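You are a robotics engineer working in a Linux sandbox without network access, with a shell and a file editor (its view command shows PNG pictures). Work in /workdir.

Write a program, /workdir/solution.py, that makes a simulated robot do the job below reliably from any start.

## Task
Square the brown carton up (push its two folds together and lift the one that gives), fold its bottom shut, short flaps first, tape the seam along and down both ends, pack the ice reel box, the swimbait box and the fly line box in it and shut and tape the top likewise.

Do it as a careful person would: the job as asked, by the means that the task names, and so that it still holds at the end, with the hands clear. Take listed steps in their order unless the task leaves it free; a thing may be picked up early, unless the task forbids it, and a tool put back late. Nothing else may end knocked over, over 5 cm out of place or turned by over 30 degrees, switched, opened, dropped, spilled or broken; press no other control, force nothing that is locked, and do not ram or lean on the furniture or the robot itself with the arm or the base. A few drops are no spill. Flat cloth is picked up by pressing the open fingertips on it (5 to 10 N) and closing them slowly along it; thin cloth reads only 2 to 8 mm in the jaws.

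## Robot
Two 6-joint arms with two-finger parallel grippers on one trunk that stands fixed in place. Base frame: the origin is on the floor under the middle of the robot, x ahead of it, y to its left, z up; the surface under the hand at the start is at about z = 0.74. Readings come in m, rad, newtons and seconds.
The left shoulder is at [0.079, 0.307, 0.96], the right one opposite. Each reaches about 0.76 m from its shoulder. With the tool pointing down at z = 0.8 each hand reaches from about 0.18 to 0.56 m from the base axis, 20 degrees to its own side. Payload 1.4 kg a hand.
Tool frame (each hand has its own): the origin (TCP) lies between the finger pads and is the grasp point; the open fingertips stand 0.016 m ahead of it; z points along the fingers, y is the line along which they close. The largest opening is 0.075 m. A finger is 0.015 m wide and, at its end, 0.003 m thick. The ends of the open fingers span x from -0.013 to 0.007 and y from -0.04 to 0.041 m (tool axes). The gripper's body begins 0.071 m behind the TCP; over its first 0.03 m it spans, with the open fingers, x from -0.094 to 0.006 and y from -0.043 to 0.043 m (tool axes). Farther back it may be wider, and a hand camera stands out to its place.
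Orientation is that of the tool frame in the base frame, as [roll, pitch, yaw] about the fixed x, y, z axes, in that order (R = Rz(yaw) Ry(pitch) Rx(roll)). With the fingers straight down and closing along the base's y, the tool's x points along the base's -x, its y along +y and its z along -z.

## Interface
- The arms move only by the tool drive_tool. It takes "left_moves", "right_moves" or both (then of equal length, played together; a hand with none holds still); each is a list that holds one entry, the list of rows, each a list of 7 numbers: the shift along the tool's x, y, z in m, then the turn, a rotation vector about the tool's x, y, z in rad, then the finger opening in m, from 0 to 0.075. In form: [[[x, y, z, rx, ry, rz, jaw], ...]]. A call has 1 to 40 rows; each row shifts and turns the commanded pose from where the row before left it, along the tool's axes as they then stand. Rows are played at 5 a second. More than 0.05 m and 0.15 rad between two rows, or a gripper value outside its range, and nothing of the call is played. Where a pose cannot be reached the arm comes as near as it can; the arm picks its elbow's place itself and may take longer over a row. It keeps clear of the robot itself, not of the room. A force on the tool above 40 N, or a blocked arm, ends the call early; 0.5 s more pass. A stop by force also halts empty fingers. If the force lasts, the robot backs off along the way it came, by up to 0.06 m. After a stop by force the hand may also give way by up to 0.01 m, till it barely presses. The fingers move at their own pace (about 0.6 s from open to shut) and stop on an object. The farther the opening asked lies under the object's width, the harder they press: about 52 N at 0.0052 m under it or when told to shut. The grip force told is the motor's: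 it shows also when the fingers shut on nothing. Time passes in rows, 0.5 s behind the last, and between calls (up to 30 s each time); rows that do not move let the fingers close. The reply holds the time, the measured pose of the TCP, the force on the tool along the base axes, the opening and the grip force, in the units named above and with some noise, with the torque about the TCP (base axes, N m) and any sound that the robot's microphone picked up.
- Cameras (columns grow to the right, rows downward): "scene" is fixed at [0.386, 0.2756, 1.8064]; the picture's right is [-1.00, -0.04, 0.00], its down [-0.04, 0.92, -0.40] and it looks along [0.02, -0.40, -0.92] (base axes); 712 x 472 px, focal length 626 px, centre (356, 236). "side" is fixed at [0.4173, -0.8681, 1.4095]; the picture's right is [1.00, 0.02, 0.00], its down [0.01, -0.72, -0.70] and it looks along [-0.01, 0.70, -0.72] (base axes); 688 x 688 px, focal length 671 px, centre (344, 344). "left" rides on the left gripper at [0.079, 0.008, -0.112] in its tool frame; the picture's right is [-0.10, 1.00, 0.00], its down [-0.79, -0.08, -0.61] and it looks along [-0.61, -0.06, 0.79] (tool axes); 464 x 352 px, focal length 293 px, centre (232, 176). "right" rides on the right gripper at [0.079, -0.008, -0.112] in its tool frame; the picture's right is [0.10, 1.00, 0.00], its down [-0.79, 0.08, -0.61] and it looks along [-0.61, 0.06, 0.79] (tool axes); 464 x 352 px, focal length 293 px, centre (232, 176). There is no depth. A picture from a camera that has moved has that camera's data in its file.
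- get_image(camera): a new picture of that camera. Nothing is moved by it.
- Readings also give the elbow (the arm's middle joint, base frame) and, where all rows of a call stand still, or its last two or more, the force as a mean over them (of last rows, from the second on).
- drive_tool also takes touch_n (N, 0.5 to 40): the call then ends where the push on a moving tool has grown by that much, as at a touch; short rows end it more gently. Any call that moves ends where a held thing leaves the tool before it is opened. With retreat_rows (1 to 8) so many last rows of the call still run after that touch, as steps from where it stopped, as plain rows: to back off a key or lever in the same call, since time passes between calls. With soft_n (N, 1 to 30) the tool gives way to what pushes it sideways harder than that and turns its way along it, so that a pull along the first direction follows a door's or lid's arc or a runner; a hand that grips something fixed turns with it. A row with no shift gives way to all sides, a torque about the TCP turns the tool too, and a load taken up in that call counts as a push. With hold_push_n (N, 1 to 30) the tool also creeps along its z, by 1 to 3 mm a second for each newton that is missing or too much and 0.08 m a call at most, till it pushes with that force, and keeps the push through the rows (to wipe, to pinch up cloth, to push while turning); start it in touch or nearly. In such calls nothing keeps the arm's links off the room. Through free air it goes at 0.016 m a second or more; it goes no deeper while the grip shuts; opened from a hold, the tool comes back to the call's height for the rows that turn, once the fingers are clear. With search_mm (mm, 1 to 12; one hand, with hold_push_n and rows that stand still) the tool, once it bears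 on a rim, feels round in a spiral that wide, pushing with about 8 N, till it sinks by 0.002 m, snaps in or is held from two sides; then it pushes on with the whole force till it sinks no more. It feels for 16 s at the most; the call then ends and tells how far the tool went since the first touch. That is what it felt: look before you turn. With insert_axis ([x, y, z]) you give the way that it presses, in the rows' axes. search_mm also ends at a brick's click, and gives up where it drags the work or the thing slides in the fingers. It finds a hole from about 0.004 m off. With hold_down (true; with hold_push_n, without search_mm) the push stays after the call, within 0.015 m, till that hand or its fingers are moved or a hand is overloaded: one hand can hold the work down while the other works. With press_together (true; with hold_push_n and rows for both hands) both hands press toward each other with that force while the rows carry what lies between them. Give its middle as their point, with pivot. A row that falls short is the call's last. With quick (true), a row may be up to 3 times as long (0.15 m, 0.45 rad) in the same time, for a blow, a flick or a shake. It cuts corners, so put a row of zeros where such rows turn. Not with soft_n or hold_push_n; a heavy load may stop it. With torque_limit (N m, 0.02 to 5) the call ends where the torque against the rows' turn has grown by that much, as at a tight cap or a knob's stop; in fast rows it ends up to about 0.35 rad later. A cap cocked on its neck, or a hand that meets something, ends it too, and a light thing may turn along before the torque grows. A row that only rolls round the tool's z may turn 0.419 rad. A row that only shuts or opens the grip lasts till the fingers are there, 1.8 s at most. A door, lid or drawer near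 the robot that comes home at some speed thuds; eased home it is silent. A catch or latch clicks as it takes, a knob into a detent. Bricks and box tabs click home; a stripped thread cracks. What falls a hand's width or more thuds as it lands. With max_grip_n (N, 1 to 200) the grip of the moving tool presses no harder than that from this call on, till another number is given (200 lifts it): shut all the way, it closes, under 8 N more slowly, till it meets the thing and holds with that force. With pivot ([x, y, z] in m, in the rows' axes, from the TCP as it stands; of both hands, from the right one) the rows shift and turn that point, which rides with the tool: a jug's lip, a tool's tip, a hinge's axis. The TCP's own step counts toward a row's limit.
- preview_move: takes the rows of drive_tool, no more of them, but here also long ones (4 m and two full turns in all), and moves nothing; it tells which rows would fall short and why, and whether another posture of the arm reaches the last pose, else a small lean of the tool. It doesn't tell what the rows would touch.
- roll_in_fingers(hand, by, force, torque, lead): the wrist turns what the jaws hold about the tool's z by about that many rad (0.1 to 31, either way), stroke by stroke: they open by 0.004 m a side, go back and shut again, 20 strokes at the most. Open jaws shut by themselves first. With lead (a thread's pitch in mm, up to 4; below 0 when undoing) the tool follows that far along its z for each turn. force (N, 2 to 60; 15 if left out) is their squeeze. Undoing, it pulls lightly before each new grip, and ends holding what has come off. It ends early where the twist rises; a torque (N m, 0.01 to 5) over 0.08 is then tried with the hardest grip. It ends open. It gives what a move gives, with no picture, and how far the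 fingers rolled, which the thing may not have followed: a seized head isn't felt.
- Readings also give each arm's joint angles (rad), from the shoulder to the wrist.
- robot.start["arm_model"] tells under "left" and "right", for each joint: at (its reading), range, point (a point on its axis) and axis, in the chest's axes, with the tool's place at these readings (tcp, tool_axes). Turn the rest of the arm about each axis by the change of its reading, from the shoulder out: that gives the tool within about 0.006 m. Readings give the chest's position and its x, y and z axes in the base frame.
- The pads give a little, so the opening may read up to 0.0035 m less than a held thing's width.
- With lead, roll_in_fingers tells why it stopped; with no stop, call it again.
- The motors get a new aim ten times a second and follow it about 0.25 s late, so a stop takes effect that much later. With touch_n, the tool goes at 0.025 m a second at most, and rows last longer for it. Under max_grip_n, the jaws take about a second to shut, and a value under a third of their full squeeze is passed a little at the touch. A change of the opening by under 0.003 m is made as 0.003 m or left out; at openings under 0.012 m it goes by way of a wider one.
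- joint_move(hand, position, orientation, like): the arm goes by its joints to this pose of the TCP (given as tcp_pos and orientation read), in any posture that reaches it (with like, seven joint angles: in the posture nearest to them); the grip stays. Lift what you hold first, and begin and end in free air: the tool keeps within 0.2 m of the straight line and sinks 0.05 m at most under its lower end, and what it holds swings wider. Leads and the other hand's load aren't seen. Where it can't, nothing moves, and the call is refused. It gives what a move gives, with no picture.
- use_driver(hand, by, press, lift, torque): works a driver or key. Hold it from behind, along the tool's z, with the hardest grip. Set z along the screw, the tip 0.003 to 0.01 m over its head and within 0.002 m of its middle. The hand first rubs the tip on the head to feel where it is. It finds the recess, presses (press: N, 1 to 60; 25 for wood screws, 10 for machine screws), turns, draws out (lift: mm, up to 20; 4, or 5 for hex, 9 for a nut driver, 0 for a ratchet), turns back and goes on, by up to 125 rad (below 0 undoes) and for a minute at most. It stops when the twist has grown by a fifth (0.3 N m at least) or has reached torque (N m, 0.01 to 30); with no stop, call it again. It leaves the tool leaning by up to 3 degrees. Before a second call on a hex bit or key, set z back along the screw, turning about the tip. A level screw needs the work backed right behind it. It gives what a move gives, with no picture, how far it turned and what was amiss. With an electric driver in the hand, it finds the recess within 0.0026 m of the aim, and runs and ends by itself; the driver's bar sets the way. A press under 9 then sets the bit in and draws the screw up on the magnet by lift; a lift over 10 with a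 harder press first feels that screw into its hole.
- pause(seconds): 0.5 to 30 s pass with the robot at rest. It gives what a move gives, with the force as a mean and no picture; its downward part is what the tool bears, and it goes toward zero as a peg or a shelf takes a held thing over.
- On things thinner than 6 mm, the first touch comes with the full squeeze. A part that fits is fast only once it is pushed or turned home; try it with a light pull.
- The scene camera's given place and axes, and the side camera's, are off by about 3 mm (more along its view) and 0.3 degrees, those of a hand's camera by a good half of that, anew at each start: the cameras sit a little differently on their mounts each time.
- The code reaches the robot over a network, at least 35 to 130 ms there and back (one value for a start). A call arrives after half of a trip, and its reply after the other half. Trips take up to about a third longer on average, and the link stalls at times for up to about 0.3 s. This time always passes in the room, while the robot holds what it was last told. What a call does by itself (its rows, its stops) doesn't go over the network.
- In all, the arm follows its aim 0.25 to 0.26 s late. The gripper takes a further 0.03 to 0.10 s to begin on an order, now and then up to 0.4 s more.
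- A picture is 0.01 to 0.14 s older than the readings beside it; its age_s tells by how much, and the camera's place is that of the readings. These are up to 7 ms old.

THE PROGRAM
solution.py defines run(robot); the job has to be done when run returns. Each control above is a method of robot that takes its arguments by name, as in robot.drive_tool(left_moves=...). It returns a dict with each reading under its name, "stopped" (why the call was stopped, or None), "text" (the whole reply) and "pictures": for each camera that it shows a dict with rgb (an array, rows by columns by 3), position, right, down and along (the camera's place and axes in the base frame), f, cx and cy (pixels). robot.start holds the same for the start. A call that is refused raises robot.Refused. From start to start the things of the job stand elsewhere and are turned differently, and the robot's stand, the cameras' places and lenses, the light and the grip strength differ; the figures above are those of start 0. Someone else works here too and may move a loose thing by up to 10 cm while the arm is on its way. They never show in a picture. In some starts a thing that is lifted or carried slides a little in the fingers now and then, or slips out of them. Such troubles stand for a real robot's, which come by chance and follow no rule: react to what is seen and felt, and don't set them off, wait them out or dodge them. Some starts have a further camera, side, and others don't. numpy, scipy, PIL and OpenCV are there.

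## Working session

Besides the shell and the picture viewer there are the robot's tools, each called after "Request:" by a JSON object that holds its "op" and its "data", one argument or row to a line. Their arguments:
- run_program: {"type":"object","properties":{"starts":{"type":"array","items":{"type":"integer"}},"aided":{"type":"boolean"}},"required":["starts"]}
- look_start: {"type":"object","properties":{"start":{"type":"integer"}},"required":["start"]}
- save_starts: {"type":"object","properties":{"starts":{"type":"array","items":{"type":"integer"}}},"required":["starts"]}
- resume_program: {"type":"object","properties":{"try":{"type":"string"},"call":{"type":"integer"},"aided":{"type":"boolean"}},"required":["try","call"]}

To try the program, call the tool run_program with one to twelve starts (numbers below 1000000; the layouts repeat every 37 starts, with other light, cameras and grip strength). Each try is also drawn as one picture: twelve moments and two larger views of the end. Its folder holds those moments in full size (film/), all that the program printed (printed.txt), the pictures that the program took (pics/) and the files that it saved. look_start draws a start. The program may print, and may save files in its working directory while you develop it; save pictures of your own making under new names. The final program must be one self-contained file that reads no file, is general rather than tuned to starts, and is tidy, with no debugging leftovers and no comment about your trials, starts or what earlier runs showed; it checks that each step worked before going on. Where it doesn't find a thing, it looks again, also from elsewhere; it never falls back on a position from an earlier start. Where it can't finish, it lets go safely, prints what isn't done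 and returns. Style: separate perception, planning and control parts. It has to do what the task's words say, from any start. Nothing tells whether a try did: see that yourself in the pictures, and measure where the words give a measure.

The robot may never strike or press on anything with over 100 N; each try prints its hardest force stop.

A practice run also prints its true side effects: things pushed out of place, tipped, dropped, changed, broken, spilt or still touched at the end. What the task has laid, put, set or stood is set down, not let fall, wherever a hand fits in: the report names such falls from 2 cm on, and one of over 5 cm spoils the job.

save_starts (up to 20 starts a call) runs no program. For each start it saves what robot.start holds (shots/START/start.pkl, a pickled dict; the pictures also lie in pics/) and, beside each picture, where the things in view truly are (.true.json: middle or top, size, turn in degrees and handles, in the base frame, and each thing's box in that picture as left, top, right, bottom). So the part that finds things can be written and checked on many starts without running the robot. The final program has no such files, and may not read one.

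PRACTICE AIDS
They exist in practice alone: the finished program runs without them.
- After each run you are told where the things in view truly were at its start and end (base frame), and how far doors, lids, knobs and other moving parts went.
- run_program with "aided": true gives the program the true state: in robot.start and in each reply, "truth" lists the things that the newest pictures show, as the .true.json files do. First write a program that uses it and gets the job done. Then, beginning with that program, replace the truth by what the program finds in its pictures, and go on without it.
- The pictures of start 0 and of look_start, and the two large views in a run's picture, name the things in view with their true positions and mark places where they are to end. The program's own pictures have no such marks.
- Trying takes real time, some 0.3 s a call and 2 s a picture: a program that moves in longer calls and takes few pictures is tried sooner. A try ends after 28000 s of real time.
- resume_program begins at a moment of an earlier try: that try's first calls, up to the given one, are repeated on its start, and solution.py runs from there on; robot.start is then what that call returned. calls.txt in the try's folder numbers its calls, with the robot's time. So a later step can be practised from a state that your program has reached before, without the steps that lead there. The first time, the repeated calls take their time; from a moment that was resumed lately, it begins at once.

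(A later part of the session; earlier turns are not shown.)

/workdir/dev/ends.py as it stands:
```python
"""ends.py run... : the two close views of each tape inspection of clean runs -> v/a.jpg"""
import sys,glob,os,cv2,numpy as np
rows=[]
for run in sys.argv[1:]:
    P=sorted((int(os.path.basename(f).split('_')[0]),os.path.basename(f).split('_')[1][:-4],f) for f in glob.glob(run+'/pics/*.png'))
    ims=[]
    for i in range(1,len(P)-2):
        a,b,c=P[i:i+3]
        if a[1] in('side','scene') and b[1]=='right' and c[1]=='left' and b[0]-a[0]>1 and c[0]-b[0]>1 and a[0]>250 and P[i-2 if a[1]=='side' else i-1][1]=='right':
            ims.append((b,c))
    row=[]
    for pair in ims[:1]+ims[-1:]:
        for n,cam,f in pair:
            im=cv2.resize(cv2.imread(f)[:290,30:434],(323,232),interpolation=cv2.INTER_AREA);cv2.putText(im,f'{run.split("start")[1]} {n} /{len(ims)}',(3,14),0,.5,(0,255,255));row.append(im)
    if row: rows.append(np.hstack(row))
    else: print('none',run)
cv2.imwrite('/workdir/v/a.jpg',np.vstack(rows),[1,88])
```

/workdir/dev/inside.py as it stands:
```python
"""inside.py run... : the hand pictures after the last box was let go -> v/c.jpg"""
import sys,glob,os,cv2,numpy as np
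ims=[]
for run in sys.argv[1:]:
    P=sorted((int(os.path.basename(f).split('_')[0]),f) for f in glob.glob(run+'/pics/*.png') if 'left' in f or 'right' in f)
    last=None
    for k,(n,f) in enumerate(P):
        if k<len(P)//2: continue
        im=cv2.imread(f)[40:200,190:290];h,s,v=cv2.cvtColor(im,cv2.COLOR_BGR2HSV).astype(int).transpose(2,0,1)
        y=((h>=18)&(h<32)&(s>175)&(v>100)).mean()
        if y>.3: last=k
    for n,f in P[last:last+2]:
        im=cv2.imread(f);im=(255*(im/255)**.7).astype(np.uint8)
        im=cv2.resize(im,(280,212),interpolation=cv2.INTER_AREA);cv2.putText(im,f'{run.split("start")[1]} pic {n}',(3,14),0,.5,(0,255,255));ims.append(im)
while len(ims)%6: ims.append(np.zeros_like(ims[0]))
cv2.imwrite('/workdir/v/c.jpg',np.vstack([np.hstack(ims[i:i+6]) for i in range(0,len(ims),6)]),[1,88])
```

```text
truly, at the start (base frame, m): brown carton middle [0.374, -0.189, 0.742], turned -78.0 degrees; ice reel box middle [0.36, 0.138, 0.76], turned -50.0 degrees; brown carton inside top [0.33, -0.198, 0.818], turned -78.0 degrees; swimbait box middle [0.523, 0.118, 0.755], turned -87.0 degrees; fly line box middle [0.596, -0.004, 0.757], turned 175.0 degrees; brown carton front bottom flap middle [0.287, -0.207, 0.742], turned to 0.0 degrees (shut 90.0, open 0.0); brown carton left bottom flap middle [0.283, -0.172, 0.748], turned to 0.0 degrees (shut 90.0, open 0.0); brown carton left wall middle [0.366, -0.154, 0.748], turned to 2.0 degrees (shut 90.0, open 0.0); brown carton back bottom flap middle [0.318, -0.354, 0.751], turned to 0.0 degrees (shut 90.0, open 0.0); brown carton back wall middle [0.405, -0.335, 0.751], turned to 178.0 degrees (shut 90.0, open 0.0); brown carton left top flap middle [0.45, -0.137, 0.748], turned to 0.0 degrees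 (shut 90.0, open 0.0); brown carton front top flap middle [0.461, -0.17, 0.742], turned to 0.0 degrees (shut 90.0, open 0.0); brown carton right bottom flap middle [0.329, -0.387, 0.744], turned to -0.0 degrees (shut 90.0, open 0.0); brown carton right wall middle [0.412, -0.37, 0.744], turned to 2.0 degrees (shut 90.0, open 0.0); brown carton back top flap middle [0.492, -0.317, 0.751], turned to 0.0 degrees (shut 90.0, open 0.0); red tape gun middle [0.464, -0.546, 0.769], turned 10.0 degrees
truly, at the end (base frame, m): brown carton middle [0.469, -0.127, 0.792], turned -42.0 degrees; brown carton back top flap middle [0.397, -0.217, 0.843], turned to 90.3 degrees (shut 90.0, open 0.0); brown carton back wall middle [0.371, -0.245, 0.792], turned to 92.3 degrees (shut 90.0, open 0.0); brown carton right top flap middle [0.474, -0.236, 0.839], turned to 90.0 degrees (shut 90.0, open 0.0); red tape gun middle [0.466, -0.549, 0.769], turned 10.0 degrees; brown carton left top flap middle [0.366, -0.136, 0.839], turned to 90.0 degrees (shut 90.0, open 0.0); brown carton right wall middle [0.504, -0.26, 0.792], turned to 87.7 degrees (shut 90.0, open 0.0); brown carton front top flap middle [0.444, -0.155, 0.843], turned to 90.3 degrees (shut 90.0, open 0.0); brown carton left wall middle [0.336, -0.112, 0.792], turned to 87.7 degrees (shut 90.0, open 0.0)
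truly, parts that move: brown carton front bottom flap turns from 90 (shut) to 0 (open) degrees: 0 at the start, -1.5 to 90.3 on the way, 90 at the end; brown carton left bottom flap turns from 90 (shut) to 0 (open) degrees: 0 at the start, -5.2 to 142.8 on the way, 89.7 at the end; brown carton left wall turns from 90 (shut) to 0 (open) degrees: 2 at the start, 2 to 135 on the way, 87.7 at the end; brown carton back bottom flap turns from 90 (shut) to 0 (open) degrees: 0 at the start, 0 to 90.3 on the way, 90 at the end; brown carton back wall turns from 90 (shut) to 0 (open) degrees: 178 at the start, 45 to 178 on the way, 92.3 at the end; brown carton left top flap turns from 90 (shut) to 0 (open) degrees: 0 at the start, 0 to 143.6 on the way, 90 at the end; brown carton front top flap turns from 90 (shut) to 0 (open) degrees: 0 at the start, 0 to 90.4 on the way, 90.3 at the end; brown carton right bottom flap turns from 90 (shut) to 0 (open) degrees: -0 at the start, -1.6 to 144.2 on the way, 89.7 at the end
trying again: the tape has not taken hold
The carton is packed and taped shut.

start 355: the program ran to its end; ended at 1128 s after 676 calls; force stops 0; side effects: none; picture: runs/132_start355/film.png
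truly, at the start (base frame, m): brown carton middle [0.387, -0.055, 0.742], turned -68.0 degrees; ice reel box middle [0.411, 0.157, 0.76], turned -82.0 degrees; brown carton inside top [0.345, -0.072, 0.818], turned -68.0 degrees; swimbait box middle [0.596, 0.135, 0.755], turned -114.0 degrees; fly line box middle [0.534, 0.308, 0.757], turned -68.0 degrees; brown carton left bottom flap middle [0.295, -0.054, 0.748], turned to 0.0 degrees (shut 90.0, open 0.0); brown carton front bottom flap middle [0.304, -0.088, 0.742], turned to 0.0 degrees (shut 90.0, open 0.0); brown carton left wall middle [0.374, -0.023, 0.748], turned to 2.0 degrees (shut 90.0, open 0.0); brown carton back bottom flap middle [0.359, -0.227, 0.751], turned to 0.0 degrees (shut 90.0, open 0.0); brown carton back wall middle [0.442, -0.195, 0.751], turned to 178.0 degrees (shut 90.0, open 0.0); brown carton left top flap middle [0.453, 0.009, 0.748], turned to 0.0 degrees (shut 90.0, open 0.0); brown carton front top flap middle [0.47, -0.023, 0.742], turned to 0.0 degrees (shut 90.0, open 0.0); brown carton right bottom flap middle [0.376, -0.259, 0.744], turned to -0.0 degrees (shut 90.0, open 0.0); brown carton right wall middle [0.455, -0.228, 0.744], turned to 2.0 degrees (shut 90.0, open 0.0); brown carton back top flap middle [0.525, -0.162, 0.751], turned to 0.0 degrees (shut 90.0, open 0.0); brown carton right top flap middle [0.534, -0.196, 0.744], turned to -0.0 degrees (shut 90.0, open 0.0)
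truly, at the end (base frame, m): brown carton middle [0.47, -0.124, 0.792], turned -41.0 degrees; red tape gun middle [0.414, -0.448, 0.769], turned 10.0 degrees; brown carton back top flap middle [0.399, -0.216, 0.843], turned to 90.3 degrees (shut 90.0, open 0.0); brown carton back wall middle [0.374, -0.245, 0.792], turned to 92.6 degrees (shut 90.0, open 0.0); brown carton right top flap middle [0.476, -0.234, 0.839], turned to 90.3 degrees (shut 90.0, open 0.0); brown carton left top flap middle [0.367, -0.135, 0.839], turned to 90.1 degrees (shut 90.0, open 0.0); brown carton right wall middle [0.506, -0.258, 0.792], turned to 87.4 degrees (shut 90.0, open 0.0); brown carton front top flap middle [0.445, -0.153, 0.843], turned to 90.3 degrees (shut 90.0, open 0.0); brown carton back bottom flap middle [0.399, -0.216, 0.742], turned to 90.0 degrees (shut 90.0, open 0.0); brown carton left wall middle [0.337, -0.111, 0.792], turned to 87.4 degrees (shut 90.0, open 0.0)
truly, parts that move: brown carton left bottom flap turns from 90 (shut) to 0 (open) degrees: 0 at the start, -5.2 to 144.6 on the way, 89.7 at the end; brown carton front bottom flap turns from 90 (shut) to 0 (open) degrees: 0 at the start, 0 to 90.3 on the way, 90 at the end; brown carton left wall turns from 90 (shut) to 0 (open) degrees: 2 at the start, 2 to 135 on the way, 87.4 at the end; brown carton back bottom flap turns from 90 (shut) to 0 (open) degrees: 0 at the start, 0 to 90.3 on the way, 90 at the end; brown carton back wall turns from 90 (shut) to 0 (open) degrees: 178 at the start, 45 to 178 on the way, 92.6 at the end; brown carton left top flap turns from 90 (shut) to 0 (open) degrees: 0 at the start, 0 to 147.9 on the way, 90.1 at the end; brown carton front top flap turns from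 90 (shut) to 0 (open) degrees: 0 at the start, 0 to 90.4 on the way, 90.3 at the end; brown carton right bottom flap turns from 90 (shut) to 0 (open) degrees: -0 at the start, -0 to 146.8 on the way, 89.7 at the end
trying again: the swimbait box is not where it was
The carton is packed and taped shut.

start 356: the program ran to its end; ended at 1256 s after 731 calls; force stops 0; side effects: none; picture: runs/132_start356/film.png
truly, at the start (base frame, m): brown carton middle [0.44, -0.095, 0.742], turned -90.0 degrees; ice reel box middle [0.359, 0.189, 0.76], turned 97.0 degrees; brown carton inside top [0.395, -0.095, 0.818], turned -90.0 degrees; swimbait box middle [0.571, 0.227, 0.755], turned -9.0 degrees; fly line box middle [0.593, 0.119, 0.757], turned 122.0 degrees; brown carton back bottom flap middle [0.351, -0.245, 0.751], turned to 0.0 degrees (shut 90.0, open 0.0); brown carton front bottom flap middle [0.351, -0.095, 0.742], turned to 0.0 degrees (shut 90.0, open 0.0); brown carton back wall middle [0.44, -0.245, 0.751], turned to 178.0 degrees (shut 90.0, open 0.0); brown carton left bottom flap middle [0.355, -0.06, 0.748], turned to 0.0 degrees (shut 90.0, open 0.0); brown carton right bottom flap middle [0.355, -0.28, 0.744], turned to -0.0 degrees (shut 90.0, open 0.0); brown carton left wall middle [0.44, -0.06, 0.748], turned to 2.0 degrees (shut 90.0, open 0.0); brown carton right wall middle [0.44, -0.28, 0.744], turned to 2.0 degrees (shut 90.0, open 0.0); brown carton back top flap middle [0.529, -0.245, 0.751], turned to 0.0 degrees (shut 90.0, open 0.0); brown carton front top flap middle [0.529, -0.095, 0.742], turned to 0.0 degrees (shut 90.0, open 0.0); brown carton left top flap middle [0.525, -0.06, 0.748], turned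 to 0.0 degrees (shut 90.0, open 0.0); brown carton right top flap middle [0.525, -0.28, 0.744], turned to -0.0 degrees (shut 90.0, open 0.0)
truly, at the end (base frame, m): brown carton middle [0.472, -0.117, 0.792], turned -41.0 degrees; brown carton back wall middle [0.377, -0.238, 0.792], turned to 92.4 degrees (shut 90.0, open 0.0); brown carton back top flap middle [0.402, -0.209, 0.843], turned to 90.3 degrees (shut 90.0, open 0.0); red tape gun middle [0.465, -0.497, 0.769], turned 10.0 degrees; brown carton right top flap middle [0.48, -0.227, 0.839], turned to 90.1 degrees (shut 90.0, open 0.0); brown carton back bottom flap middle [0.402, -0.209, 0.742], turned to 90.0 degrees (shut 90.0, open 0.0); brown carton left top flap middle [0.37, -0.129, 0.839], turned to 90.0 degrees (shut 90.0, open 0.0); brown carton right wall middle [0.51, -0.25, 0.792], turned to 87.6 degrees (shut 90.0, open 0.0); brown carton front top flap middle [0.447, -0.146, 0.843], turned to 90.3 degrees (shut 90.0, open 0.0); brown carton left wall middle [0.34, -0.105, 0.792], turned to 87.6 degrees (shut 90.0, open 0.0)
truly, parts that move: brown carton back bottom flap turns from 90 (shut) to 0 (open) degrees: 0 at the start, 0 to 90.3 on the way, 90 at the end; brown carton front bottom flap turns from 90 (shut) to 0 (open) degrees: 0 at the start, -7.1 to 90.3 on the way, 90.2 at the end; brown carton back wall turns from 90 (shut) to 0 (open) degrees: 178 at the start, 45 to 178 on the way, 92.4 at the end; brown carton left bottom flap turns from 90 (shut) to 0 (open) degrees: 0 at the start, -5.2 to 151.5 on the way, 89.7 at the end; brown carton right bottom flap turns from 90 (shut) to 0 (open) degrees: -0 at the start, -0.2 to 146.9 on the way, 89.7 at the end; brown carton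 left wall turns from 90 (shut) to 0 (open) degrees: 2 at the start, 2 to 135 on the way, 87.6 at the end; brown carton right wall turns from 90 (shut) to 0 (open) degrees: 2 at the start, 2 to 135 on the way, 87.6 at the end; brown carton back top flap turns from 90 (shut) to 0 (open) degrees: 0 at the start, -2.5 to 90.3 on the way, 90.3 at the end
The carton is packed and taped shut.

start 357: the program ran to its end; ended at 1284 s after 787 calls; force stops 0; side effects: none; picture: runs/132_start357/film.png
truly, at the start (base frame, m): brown carton middle [0.405, -0.07, 0.742], turned -98.0 degrees; ice reel box middle [0.431, 0.128, 0.76], turned 173.0 degrees; brown carton inside top [0.361, -0.063, 0.818], turned -98.0 degrees; swimbait box middle [0.524, 0.296, 0.755], turned 167.0 degrees; fly line box middle [0.589, 0.112, 0.757], turned -52.0 degrees; brown carton back wall middle [0.383, -0.218, 0.751], turned to 178.0 degrees (shut 90.0, open 0.0); brown carton back bottom flap middle [0.295, -0.205, 0.751], turned to 0.0 degrees (shut 90.0, open 0.0); brown carton right wall middle [0.378, -0.253, 0.744], turned to 2.0 degrees (shut 90.0, open 0.0); brown carton right bottom flap middle [0.294, -0.24, 0.744], turned to -0.0 degrees (shut 90.0, open 0.0); brown carton back top flap middle [0.471, -0.231, 0.751], turned to 0.0 degrees (shut 90.0, open 0.0); brown carton front bottom flap middle [0.317, -0.057, 0.742], turned to 0.0 degrees (shut 90.0, open 0.0); brown carton left bottom flap middle [0.326, -0.023, 0.748], turned to 0.0 degrees (shut 90.0, open 0.0); brown carton right top flap middle [0.462, -0.265, 0.744], turned to -0.0 degrees (shut 90.0, open 0.0); brown carton left wall middle [0.41, -0.035, 0.748], turned to 2.0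 degrees (shut 90.0, open 0.0); brown carton front top flap middle [0.493, -0.083, 0.742], turned to 0.0 degrees (shut 90.0, open 0.0); brown carton left top flap middle [0.494, -0.047, 0.748], turned to 0.0 degrees (shut 90.0, open 0.0)
truly, at the end (base frame, m): brown carton middle [0.466, -0.123, 0.792], turned -41.0 degrees; brown carton back top flap middle [0.395, -0.214, 0.843], turned to 90.3 degrees (shut 90.0, open 0.0); brown carton back wall middle [0.37, -0.243, 0.792], turned to 92.6 degrees (shut 90.0, open 0.0); brown carton right top flap middle [0.472, -0.232, 0.839], turned to 90.1 degrees (shut 90.0, open 0.0); brown carton left top flap middle [0.363, -0.133, 0.839], turned to 90.4 degrees (shut 90.0, open 0.0); brown carton front top flap middle [0.441, -0.152, 0.843], turned to 90.3 degrees (shut 90.0, open 0.0); red tape gun middle [0.465, -0.449, 0.769], turned 10.0 degrees; brown carton left wall middle [0.333, -0.11, 0.792], turned to 87.4 degrees (shut 90.0, open 0.0)
truly, parts that move: brown carton back wall turns from 90 (shut) to 0 (open) degrees: 178 at the start, 45 to 178 on the way, 92.6 at the end; brown carton back bottom flap turns from 90 (shut) to 0 (open) degrees: 0 at the start, -0.3 to 90.3 on the way, 90 at the end; brown carton right wall turns from 90 (shut) to 0 (open) degrees: 2 at the start, 2 to 135 on the way, 87.4 at the end; brown carton right bottom flap turns from 90 (shut) to 0 (open) degrees: -0 at the start, -0.6 to 146.8 on the way, 89.7 at the end; brown carton back top flap turns from 90 (shut) to 0 (open) degrees: 0 at the start, -1.5 to 90.4 on the way, 90.3 at the end; brown carton front bottom flap turns from 90 (shut) to 0 (open) degrees: 0 at the start, -1.5 to 90.3 on the way, 90 at the end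; brown carton left bottom flap turns from 90 (shut) to 0 (open) degrees: 0 at the start, -5.3 to 149.3 on the way, 89.7 at the end; brown carton right top flap turns from 90 (shut) to 0 (open) degrees: -0 at the start, -5.3 to 148.9 on the way, 90.1 at the end
trying again: the tape gun has shifted in the fingers
trying again: the tape gun has slipped out of the fingers
The carton is packed and taped shut.

start 358: the program ran to its end; ended at 1161 s after 657 calls; force stops 0; side effects: none; picture: runs/132_start358/film.png
truly, at the start (base frame, m): brown carton middle [0.331, -0.094, 0.742], turned -71.0 degrees; ice reel box middle [0.379, 0.107, 0.76], turned -167.0 degrees; brown carton inside top [0.288, -0.109, 0.818], turned -71.0 degrees; swimbait box middle [0.554, 0.142, 0.755], turned 85.0 degrees; fly line box middle [0.411, 0.234, 0.757], turned -142.0 degrees; brown carton left wall middle [0.319, -0.061, 0.748], turned to 2.0 degrees (shut 90.0, open 0.0); brown carton left bottom flap middle [0.239, -0.089, 0.748], turned to 0.0 degrees (shut 90.0, open 0.0); brown carton front bottom flap middle [0.247, -0.123, 0.742], turned to 0.0 degrees (shut 90.0, open 0.0); brown carton back wall middle [0.379, -0.236, 0.751], turned to 178.0 degrees (shut 90.0, open 0.0); brown carton back bottom flap middle [0.295, -0.265, 0.751], turned to 0.0 degrees (shut 90.0, open 0.0); brown carton left top flap middle [0.399, -0.033, 0.748], turned to 0.0 degrees (shut 90.0, open 0.0); brown carton front top flap middle [0.415, -0.065, 0.742], turned to 0.0 degrees (shut 90.0, open 0.0); brown carton right wall middle [0.391, -0.269, 0.744], turned to 2.0 degrees (shut 90.0, open 0.0); brown carton right bottom flap middle [0.31, -0.297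, 0.744], turned to -0.0 degrees (shut 90.0, open 0.0); brown carton back top flap middle [0.463, -0.207, 0.751], turned to 0.0 degrees (shut 90.0, open 0.0); brown carton right top flap middle [0.471, -0.242, 0.744], turned to -0.0 degrees (shut 90.0, open 0.0)
truly, at the end (base frame, m): brown carton middle [0.468, -0.124, 0.792], turned -40.0 degrees; brown carton back top flap middle [0.398, -0.217, 0.843], turned to 90.3 degrees (shut 90.0, open 0.0); red tape gun middle [0.418, -0.497, 0.769], turned 11.0 degrees; brown carton back wall middle [0.374, -0.246, 0.792], turned to 92.2 degrees (shut 90.0, open 0.0); brown carton right top flap middle [0.477, -0.233, 0.839], turned to 90.2 degrees (shut 90.0, open 0.0); brown carton left top flap middle [0.365, -0.137, 0.839], turned to 90.0 degrees (shut 90.0, open 0.0); brown carton front top flap middle [0.443, -0.154, 0.843], turned to 90.3 degrees (shut 90.0, open 0.0); brown carton right wall middle [0.507, -0.257, 0.792], turned to 87.8 degrees (shut 90.0, open 0.0)
truly, parts that move: brown carton left wall turns from 90 (shut) to 0 (open) degrees: 2 at the start, 2 to 135 on the way, 87.8 at the end; brown carton left bottom flap turns from 90 (shut) to 0 (open) degrees: 0 at the start, -5.3 to 146.5 on the way, 89.7 at the end; brown carton front bottom flap turns from 90 (shut) to 0 (open) degrees: 0 at the start, -0.9 to 90.3 on the way, 90 at the end; brown carton back wall turns from 90 (shut) to 0 (open) degrees: 178 at the start, 45 to 178 on the way, 92.2 at the end; brown carton back bottom flap turns from 90 (shut) to 0 (open) degrees: 0 at the start, 0 to 90.3 on the way, 90 at the end; brown carton left top flap turns from 90 (shut) to 0 (open) degrees: 0 at the start, 0 to 143.6 on the way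, 90 at the end; brown carton front top flap turns from 90 (shut) to 0 (open) degrees: 0 at the start, 0 to 90.4 on the way, 90.3 at the end; brown carton right wall turns from 90 (shut) to 0 (open) degrees: 2 at the start, 2 to 135 on the way, 87.8 at the end
The carton is packed and taped shut.

start 360: the program ran to its end; ended at 1137 s after 673 calls; force stops 0; side effects: none; picture: runs/132_start360/film.png
truly, at the start (base frame, m): brown carton middle [0.353, -0.176, 0.742], turned -71.0 degrees; ice reel box middle [0.3, 0.076, 0.76], turned 117.0 degrees; brown carton inside top [0.311, -0.191, 0.818], turned -71.0 degrees; swimbait box middle [0.458, 0.057, 0.755], turned 52.0 degrees; fly line box middle [0.409, 0.209, 0.757], turned -147.0 degrees; brown carton back wall middle [0.403, -0.317, 0.751], turned to 178.0 degrees (shut 90.0, open 0.0); brown carton back bottom flap middle [0.319, -0.347, 0.751], turned to 0.0 degrees (shut 90.0, open 0.0); brown carton right wall middle [0.414, -0.351, 0.744], turned to 2.0 degrees (shut 90.0, open 0.0); brown carton back top flap middle [0.486, -0.288, 0.751], turned to 0.0 degrees (shut 90.0, open 0.0); brown carton right bottom flap middle [0.334, -0.379, 0.744], turned to -0.0 degrees (shut 90.0, open 0.0); brown carton left wall middle [0.341, -0.143, 0.748], turned to 2.0 degrees (shut 90.0, open 0.0); brown carton right top flap middle [0.494, -0.322, 0.744], turned to -0.0 degrees (shut 90.0, open 0.0); brown carton front bottom flap middle [0.269, -0.205, 0.742], turned to 0.0 degrees (shut 90.0, open 0.0); brown carton front top flap middle [0.437, -0.146, 0.742], turned to 0.0 degrees (shut 90.0, open 0.0); brown carton left bottom flap middle [0.261, -0.171, 0.748],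 turned to 0.0 degrees (shut 90.0, open 0.0); brown carton left top flap middle [0.421, -0.114, 0.748], turned to 0.0 degrees (shut 90.0, open 0.0)
truly, at the end (base frame, m): brown carton middle [0.473, -0.122, 0.792], turned -44.0 degrees; brown carton back top flap middle [0.398, -0.21, 0.843], turned to 90.3 degrees (shut 90.0, open 0.0); brown carton right top flap middle [0.474, -0.232, 0.839], turned to 90.2 degrees (shut 90.0, open 0.0); brown carton back wall middle [0.371, -0.237, 0.792], turned to 92.5 degrees (shut 90.0, open 0.0); brown carton left top flap middle [0.37, -0.128, 0.839], turned to 90.0 degrees (shut 90.0, open 0.0); brown carton front top flap middle [0.447, -0.15, 0.843], turned to 90.3 degrees (shut 90.0, open 0.0); brown carton right wall middle [0.503, -0.257, 0.792], turned to 87.5 degrees (shut 90.0, open 0.0); brown carton left wall middle [0.341, -0.102, 0.792], turned to 87.5 degrees (shut 90.0, open 0.0); red tape gun middle [0.414, -0.545, 0.769], turned 10.0 degrees
truly, parts that move: brown carton back wall turns from 90 (shut) to 0 (open) degrees: 178 at the start, 45 to 178 on the way, 92.5 at the end; brown carton back bottom flap turns from 90 (shut) to 0 (open) degrees: 0 at the start, 0 to 90.3 on the way, 90 at the end; brown carton right wall turns from 90 (shut) to 0 (open) degrees: 2 at the start, 2 to 135 on the way, 87.5 at the end; brown carton back top flap turns from 90 (shut) to 0 (open) degrees: 0 at the start, -1.5 to 90.3 on the way, 90.3 at the end; brown carton right bottom flap turns from 90 (shut) to 0 (open) degrees: -0 at the start, -0.7 to 148 on the way, 89.7 at the end; brown carton left wall turns from 90 (shut) to 0 (open) degrees: 2 at the start, 2 to 135 on the way, 87.5 at the end; brown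 carton right top flap turns from 90 (shut) to 0 (open) degrees: -0 at the start, -5.6 to 148.3 on the way, 90.2 at the end; brown carton front bottom flap turns from 90 (shut) to 0 (open) degrees: 0 at the start, 0 to 90.3 on the way, 90 at the end
The carton is packed and taped shut.
```

```bash
cd /workdir && cmp solution.py clean_132.py && echo same; python3 dev/ends.py runs/132_start3{48,49,50,51,52,53} && cp v/a.jpg v/e1.jpg && python3 dev/ends.py runs/132_start3{54,55,56,57,58,60} && cp v/a.jpg v/e2.jpg && python3 dev/inside.py runs/132_start* && ls -la v/e1.jpg v/e2.jpg v/c.jpg
```

```text
same
-rw-r--r-- 1 agent agent 314511 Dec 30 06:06 v/c.jpg
-rw-r--r-- 1 agent agent 360537 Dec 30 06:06 v/e1.jpg
-rw-r--r-- 1 agent agent 381075 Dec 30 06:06 v/e2.jpg
```

```bash
cd /workdir && cmp solution.py clean_132.py && echo same; ls -la v/e1.jpg v/e2.jpg v/c.jpg solution.py
```

```text
same
-rw-r--r-- 1 agent agent 174631 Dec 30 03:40 solution.py
-rw-r--r-- 1 agent agent 314511 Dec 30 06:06 v/c.jpg
-rw-r--r-- 1 agent agent 360537 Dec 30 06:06 v/e1.jpg
-rw-r--r-- 1 agent agent 381075 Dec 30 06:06 v/e2.jpg
```

View /workdir/v/e1.jpg

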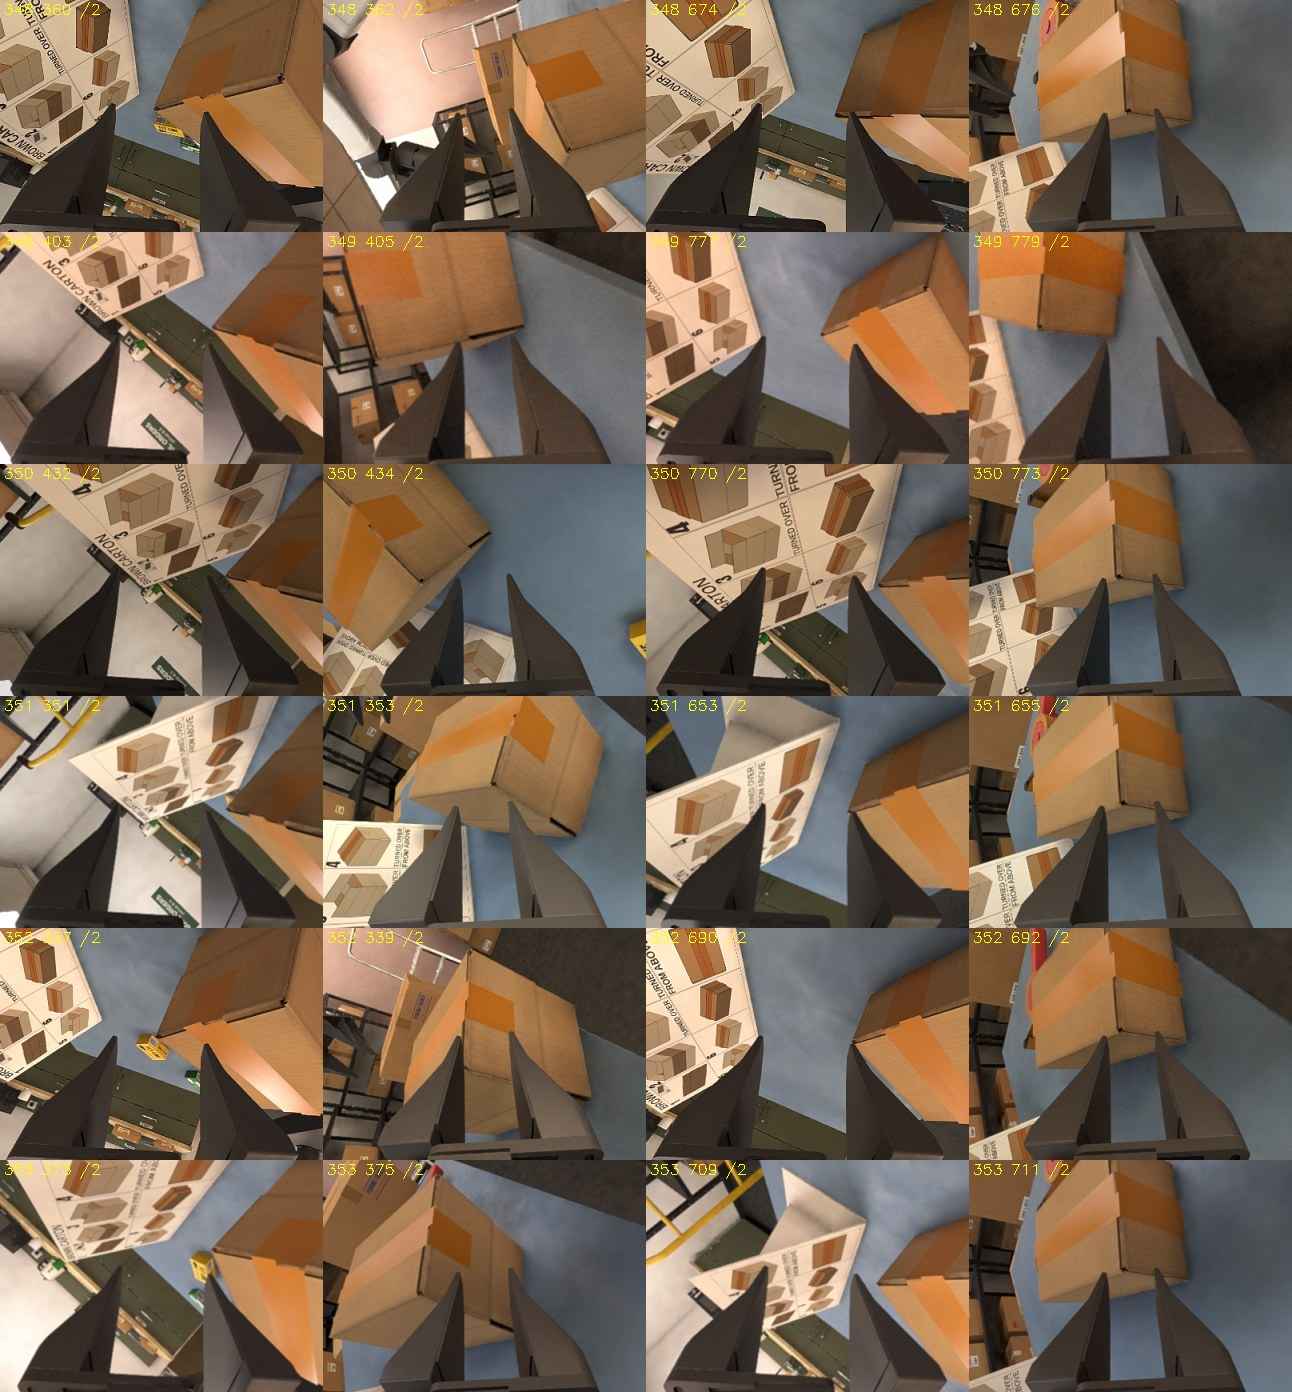

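View /workdir/v/e2.jpg

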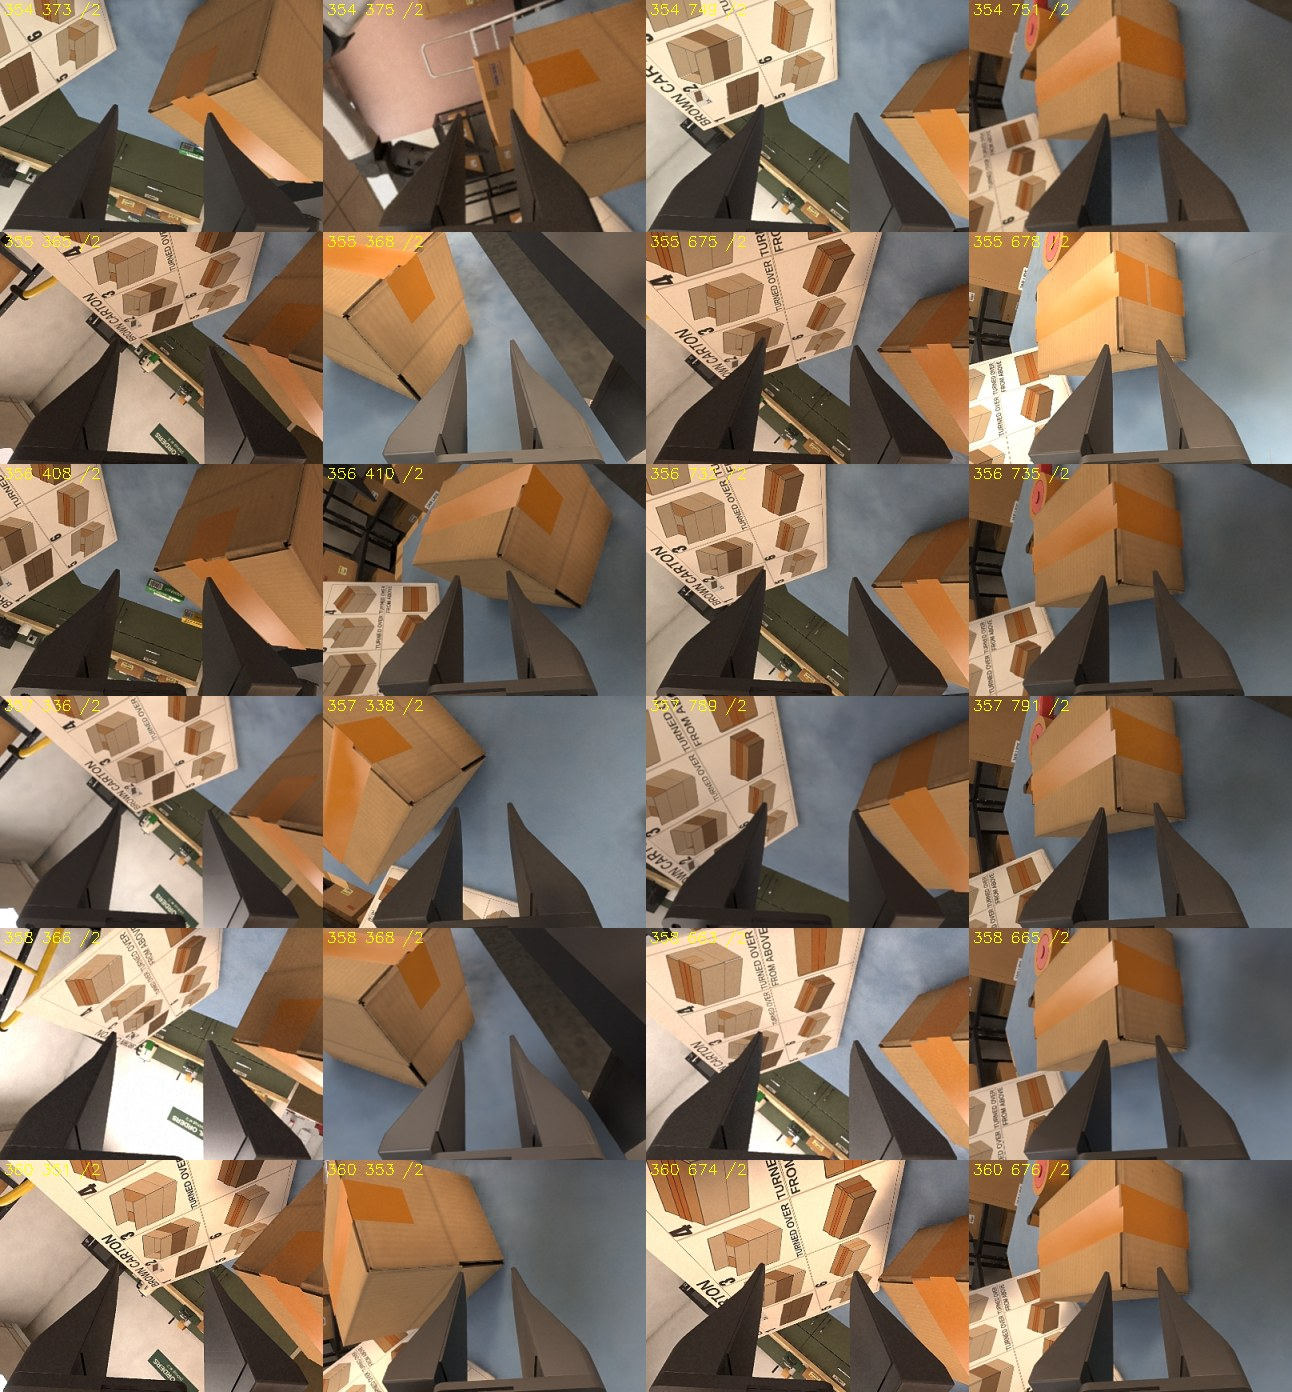

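View /workdir/v/c.jpg

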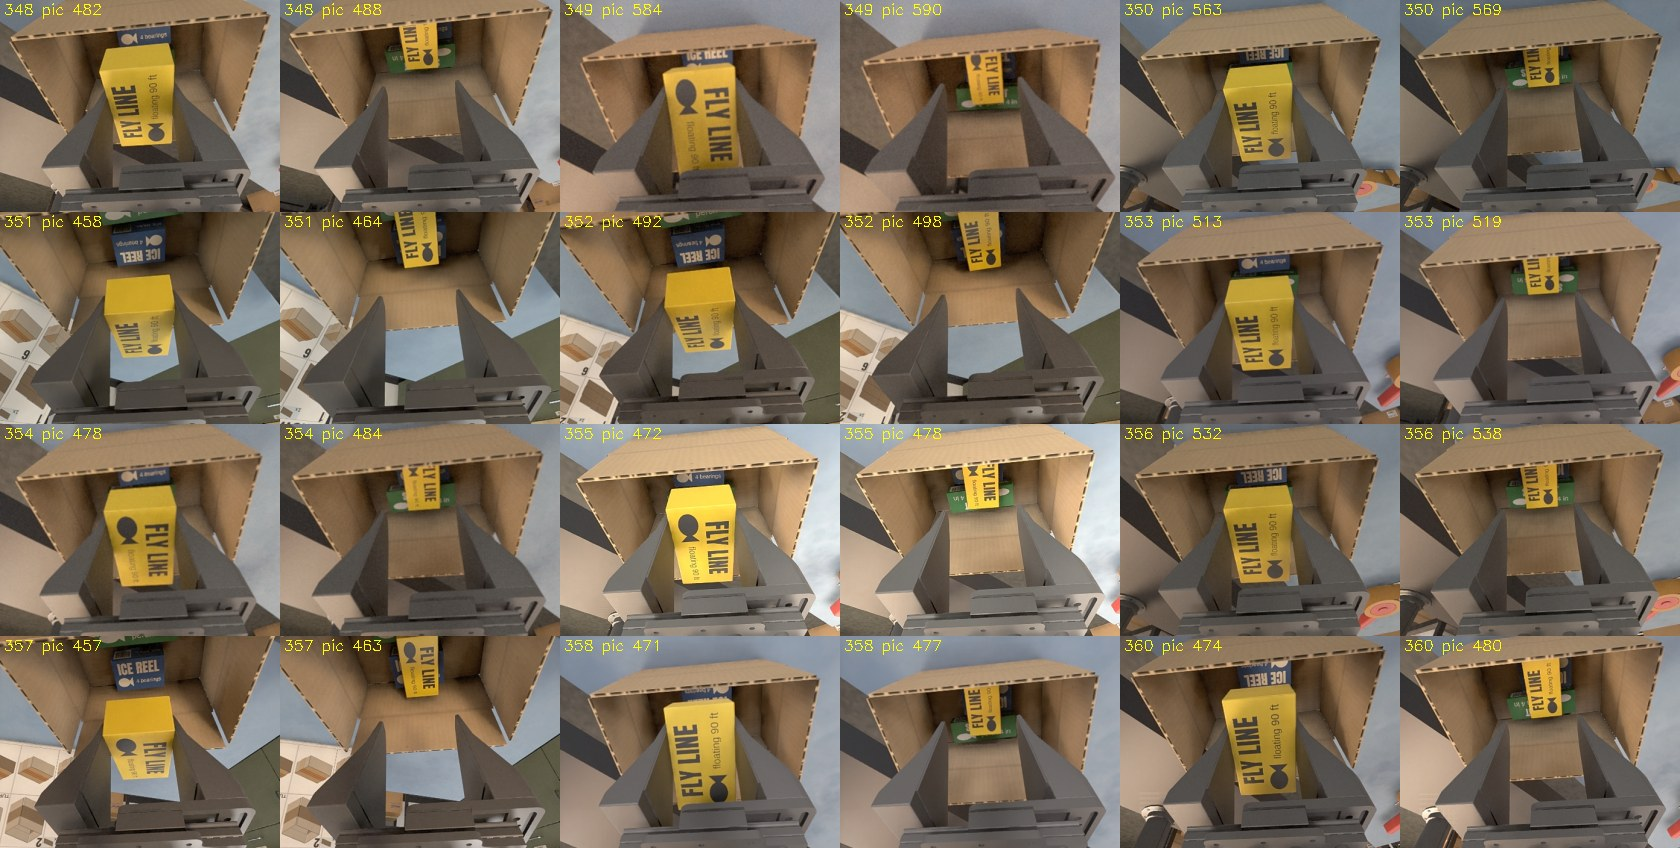

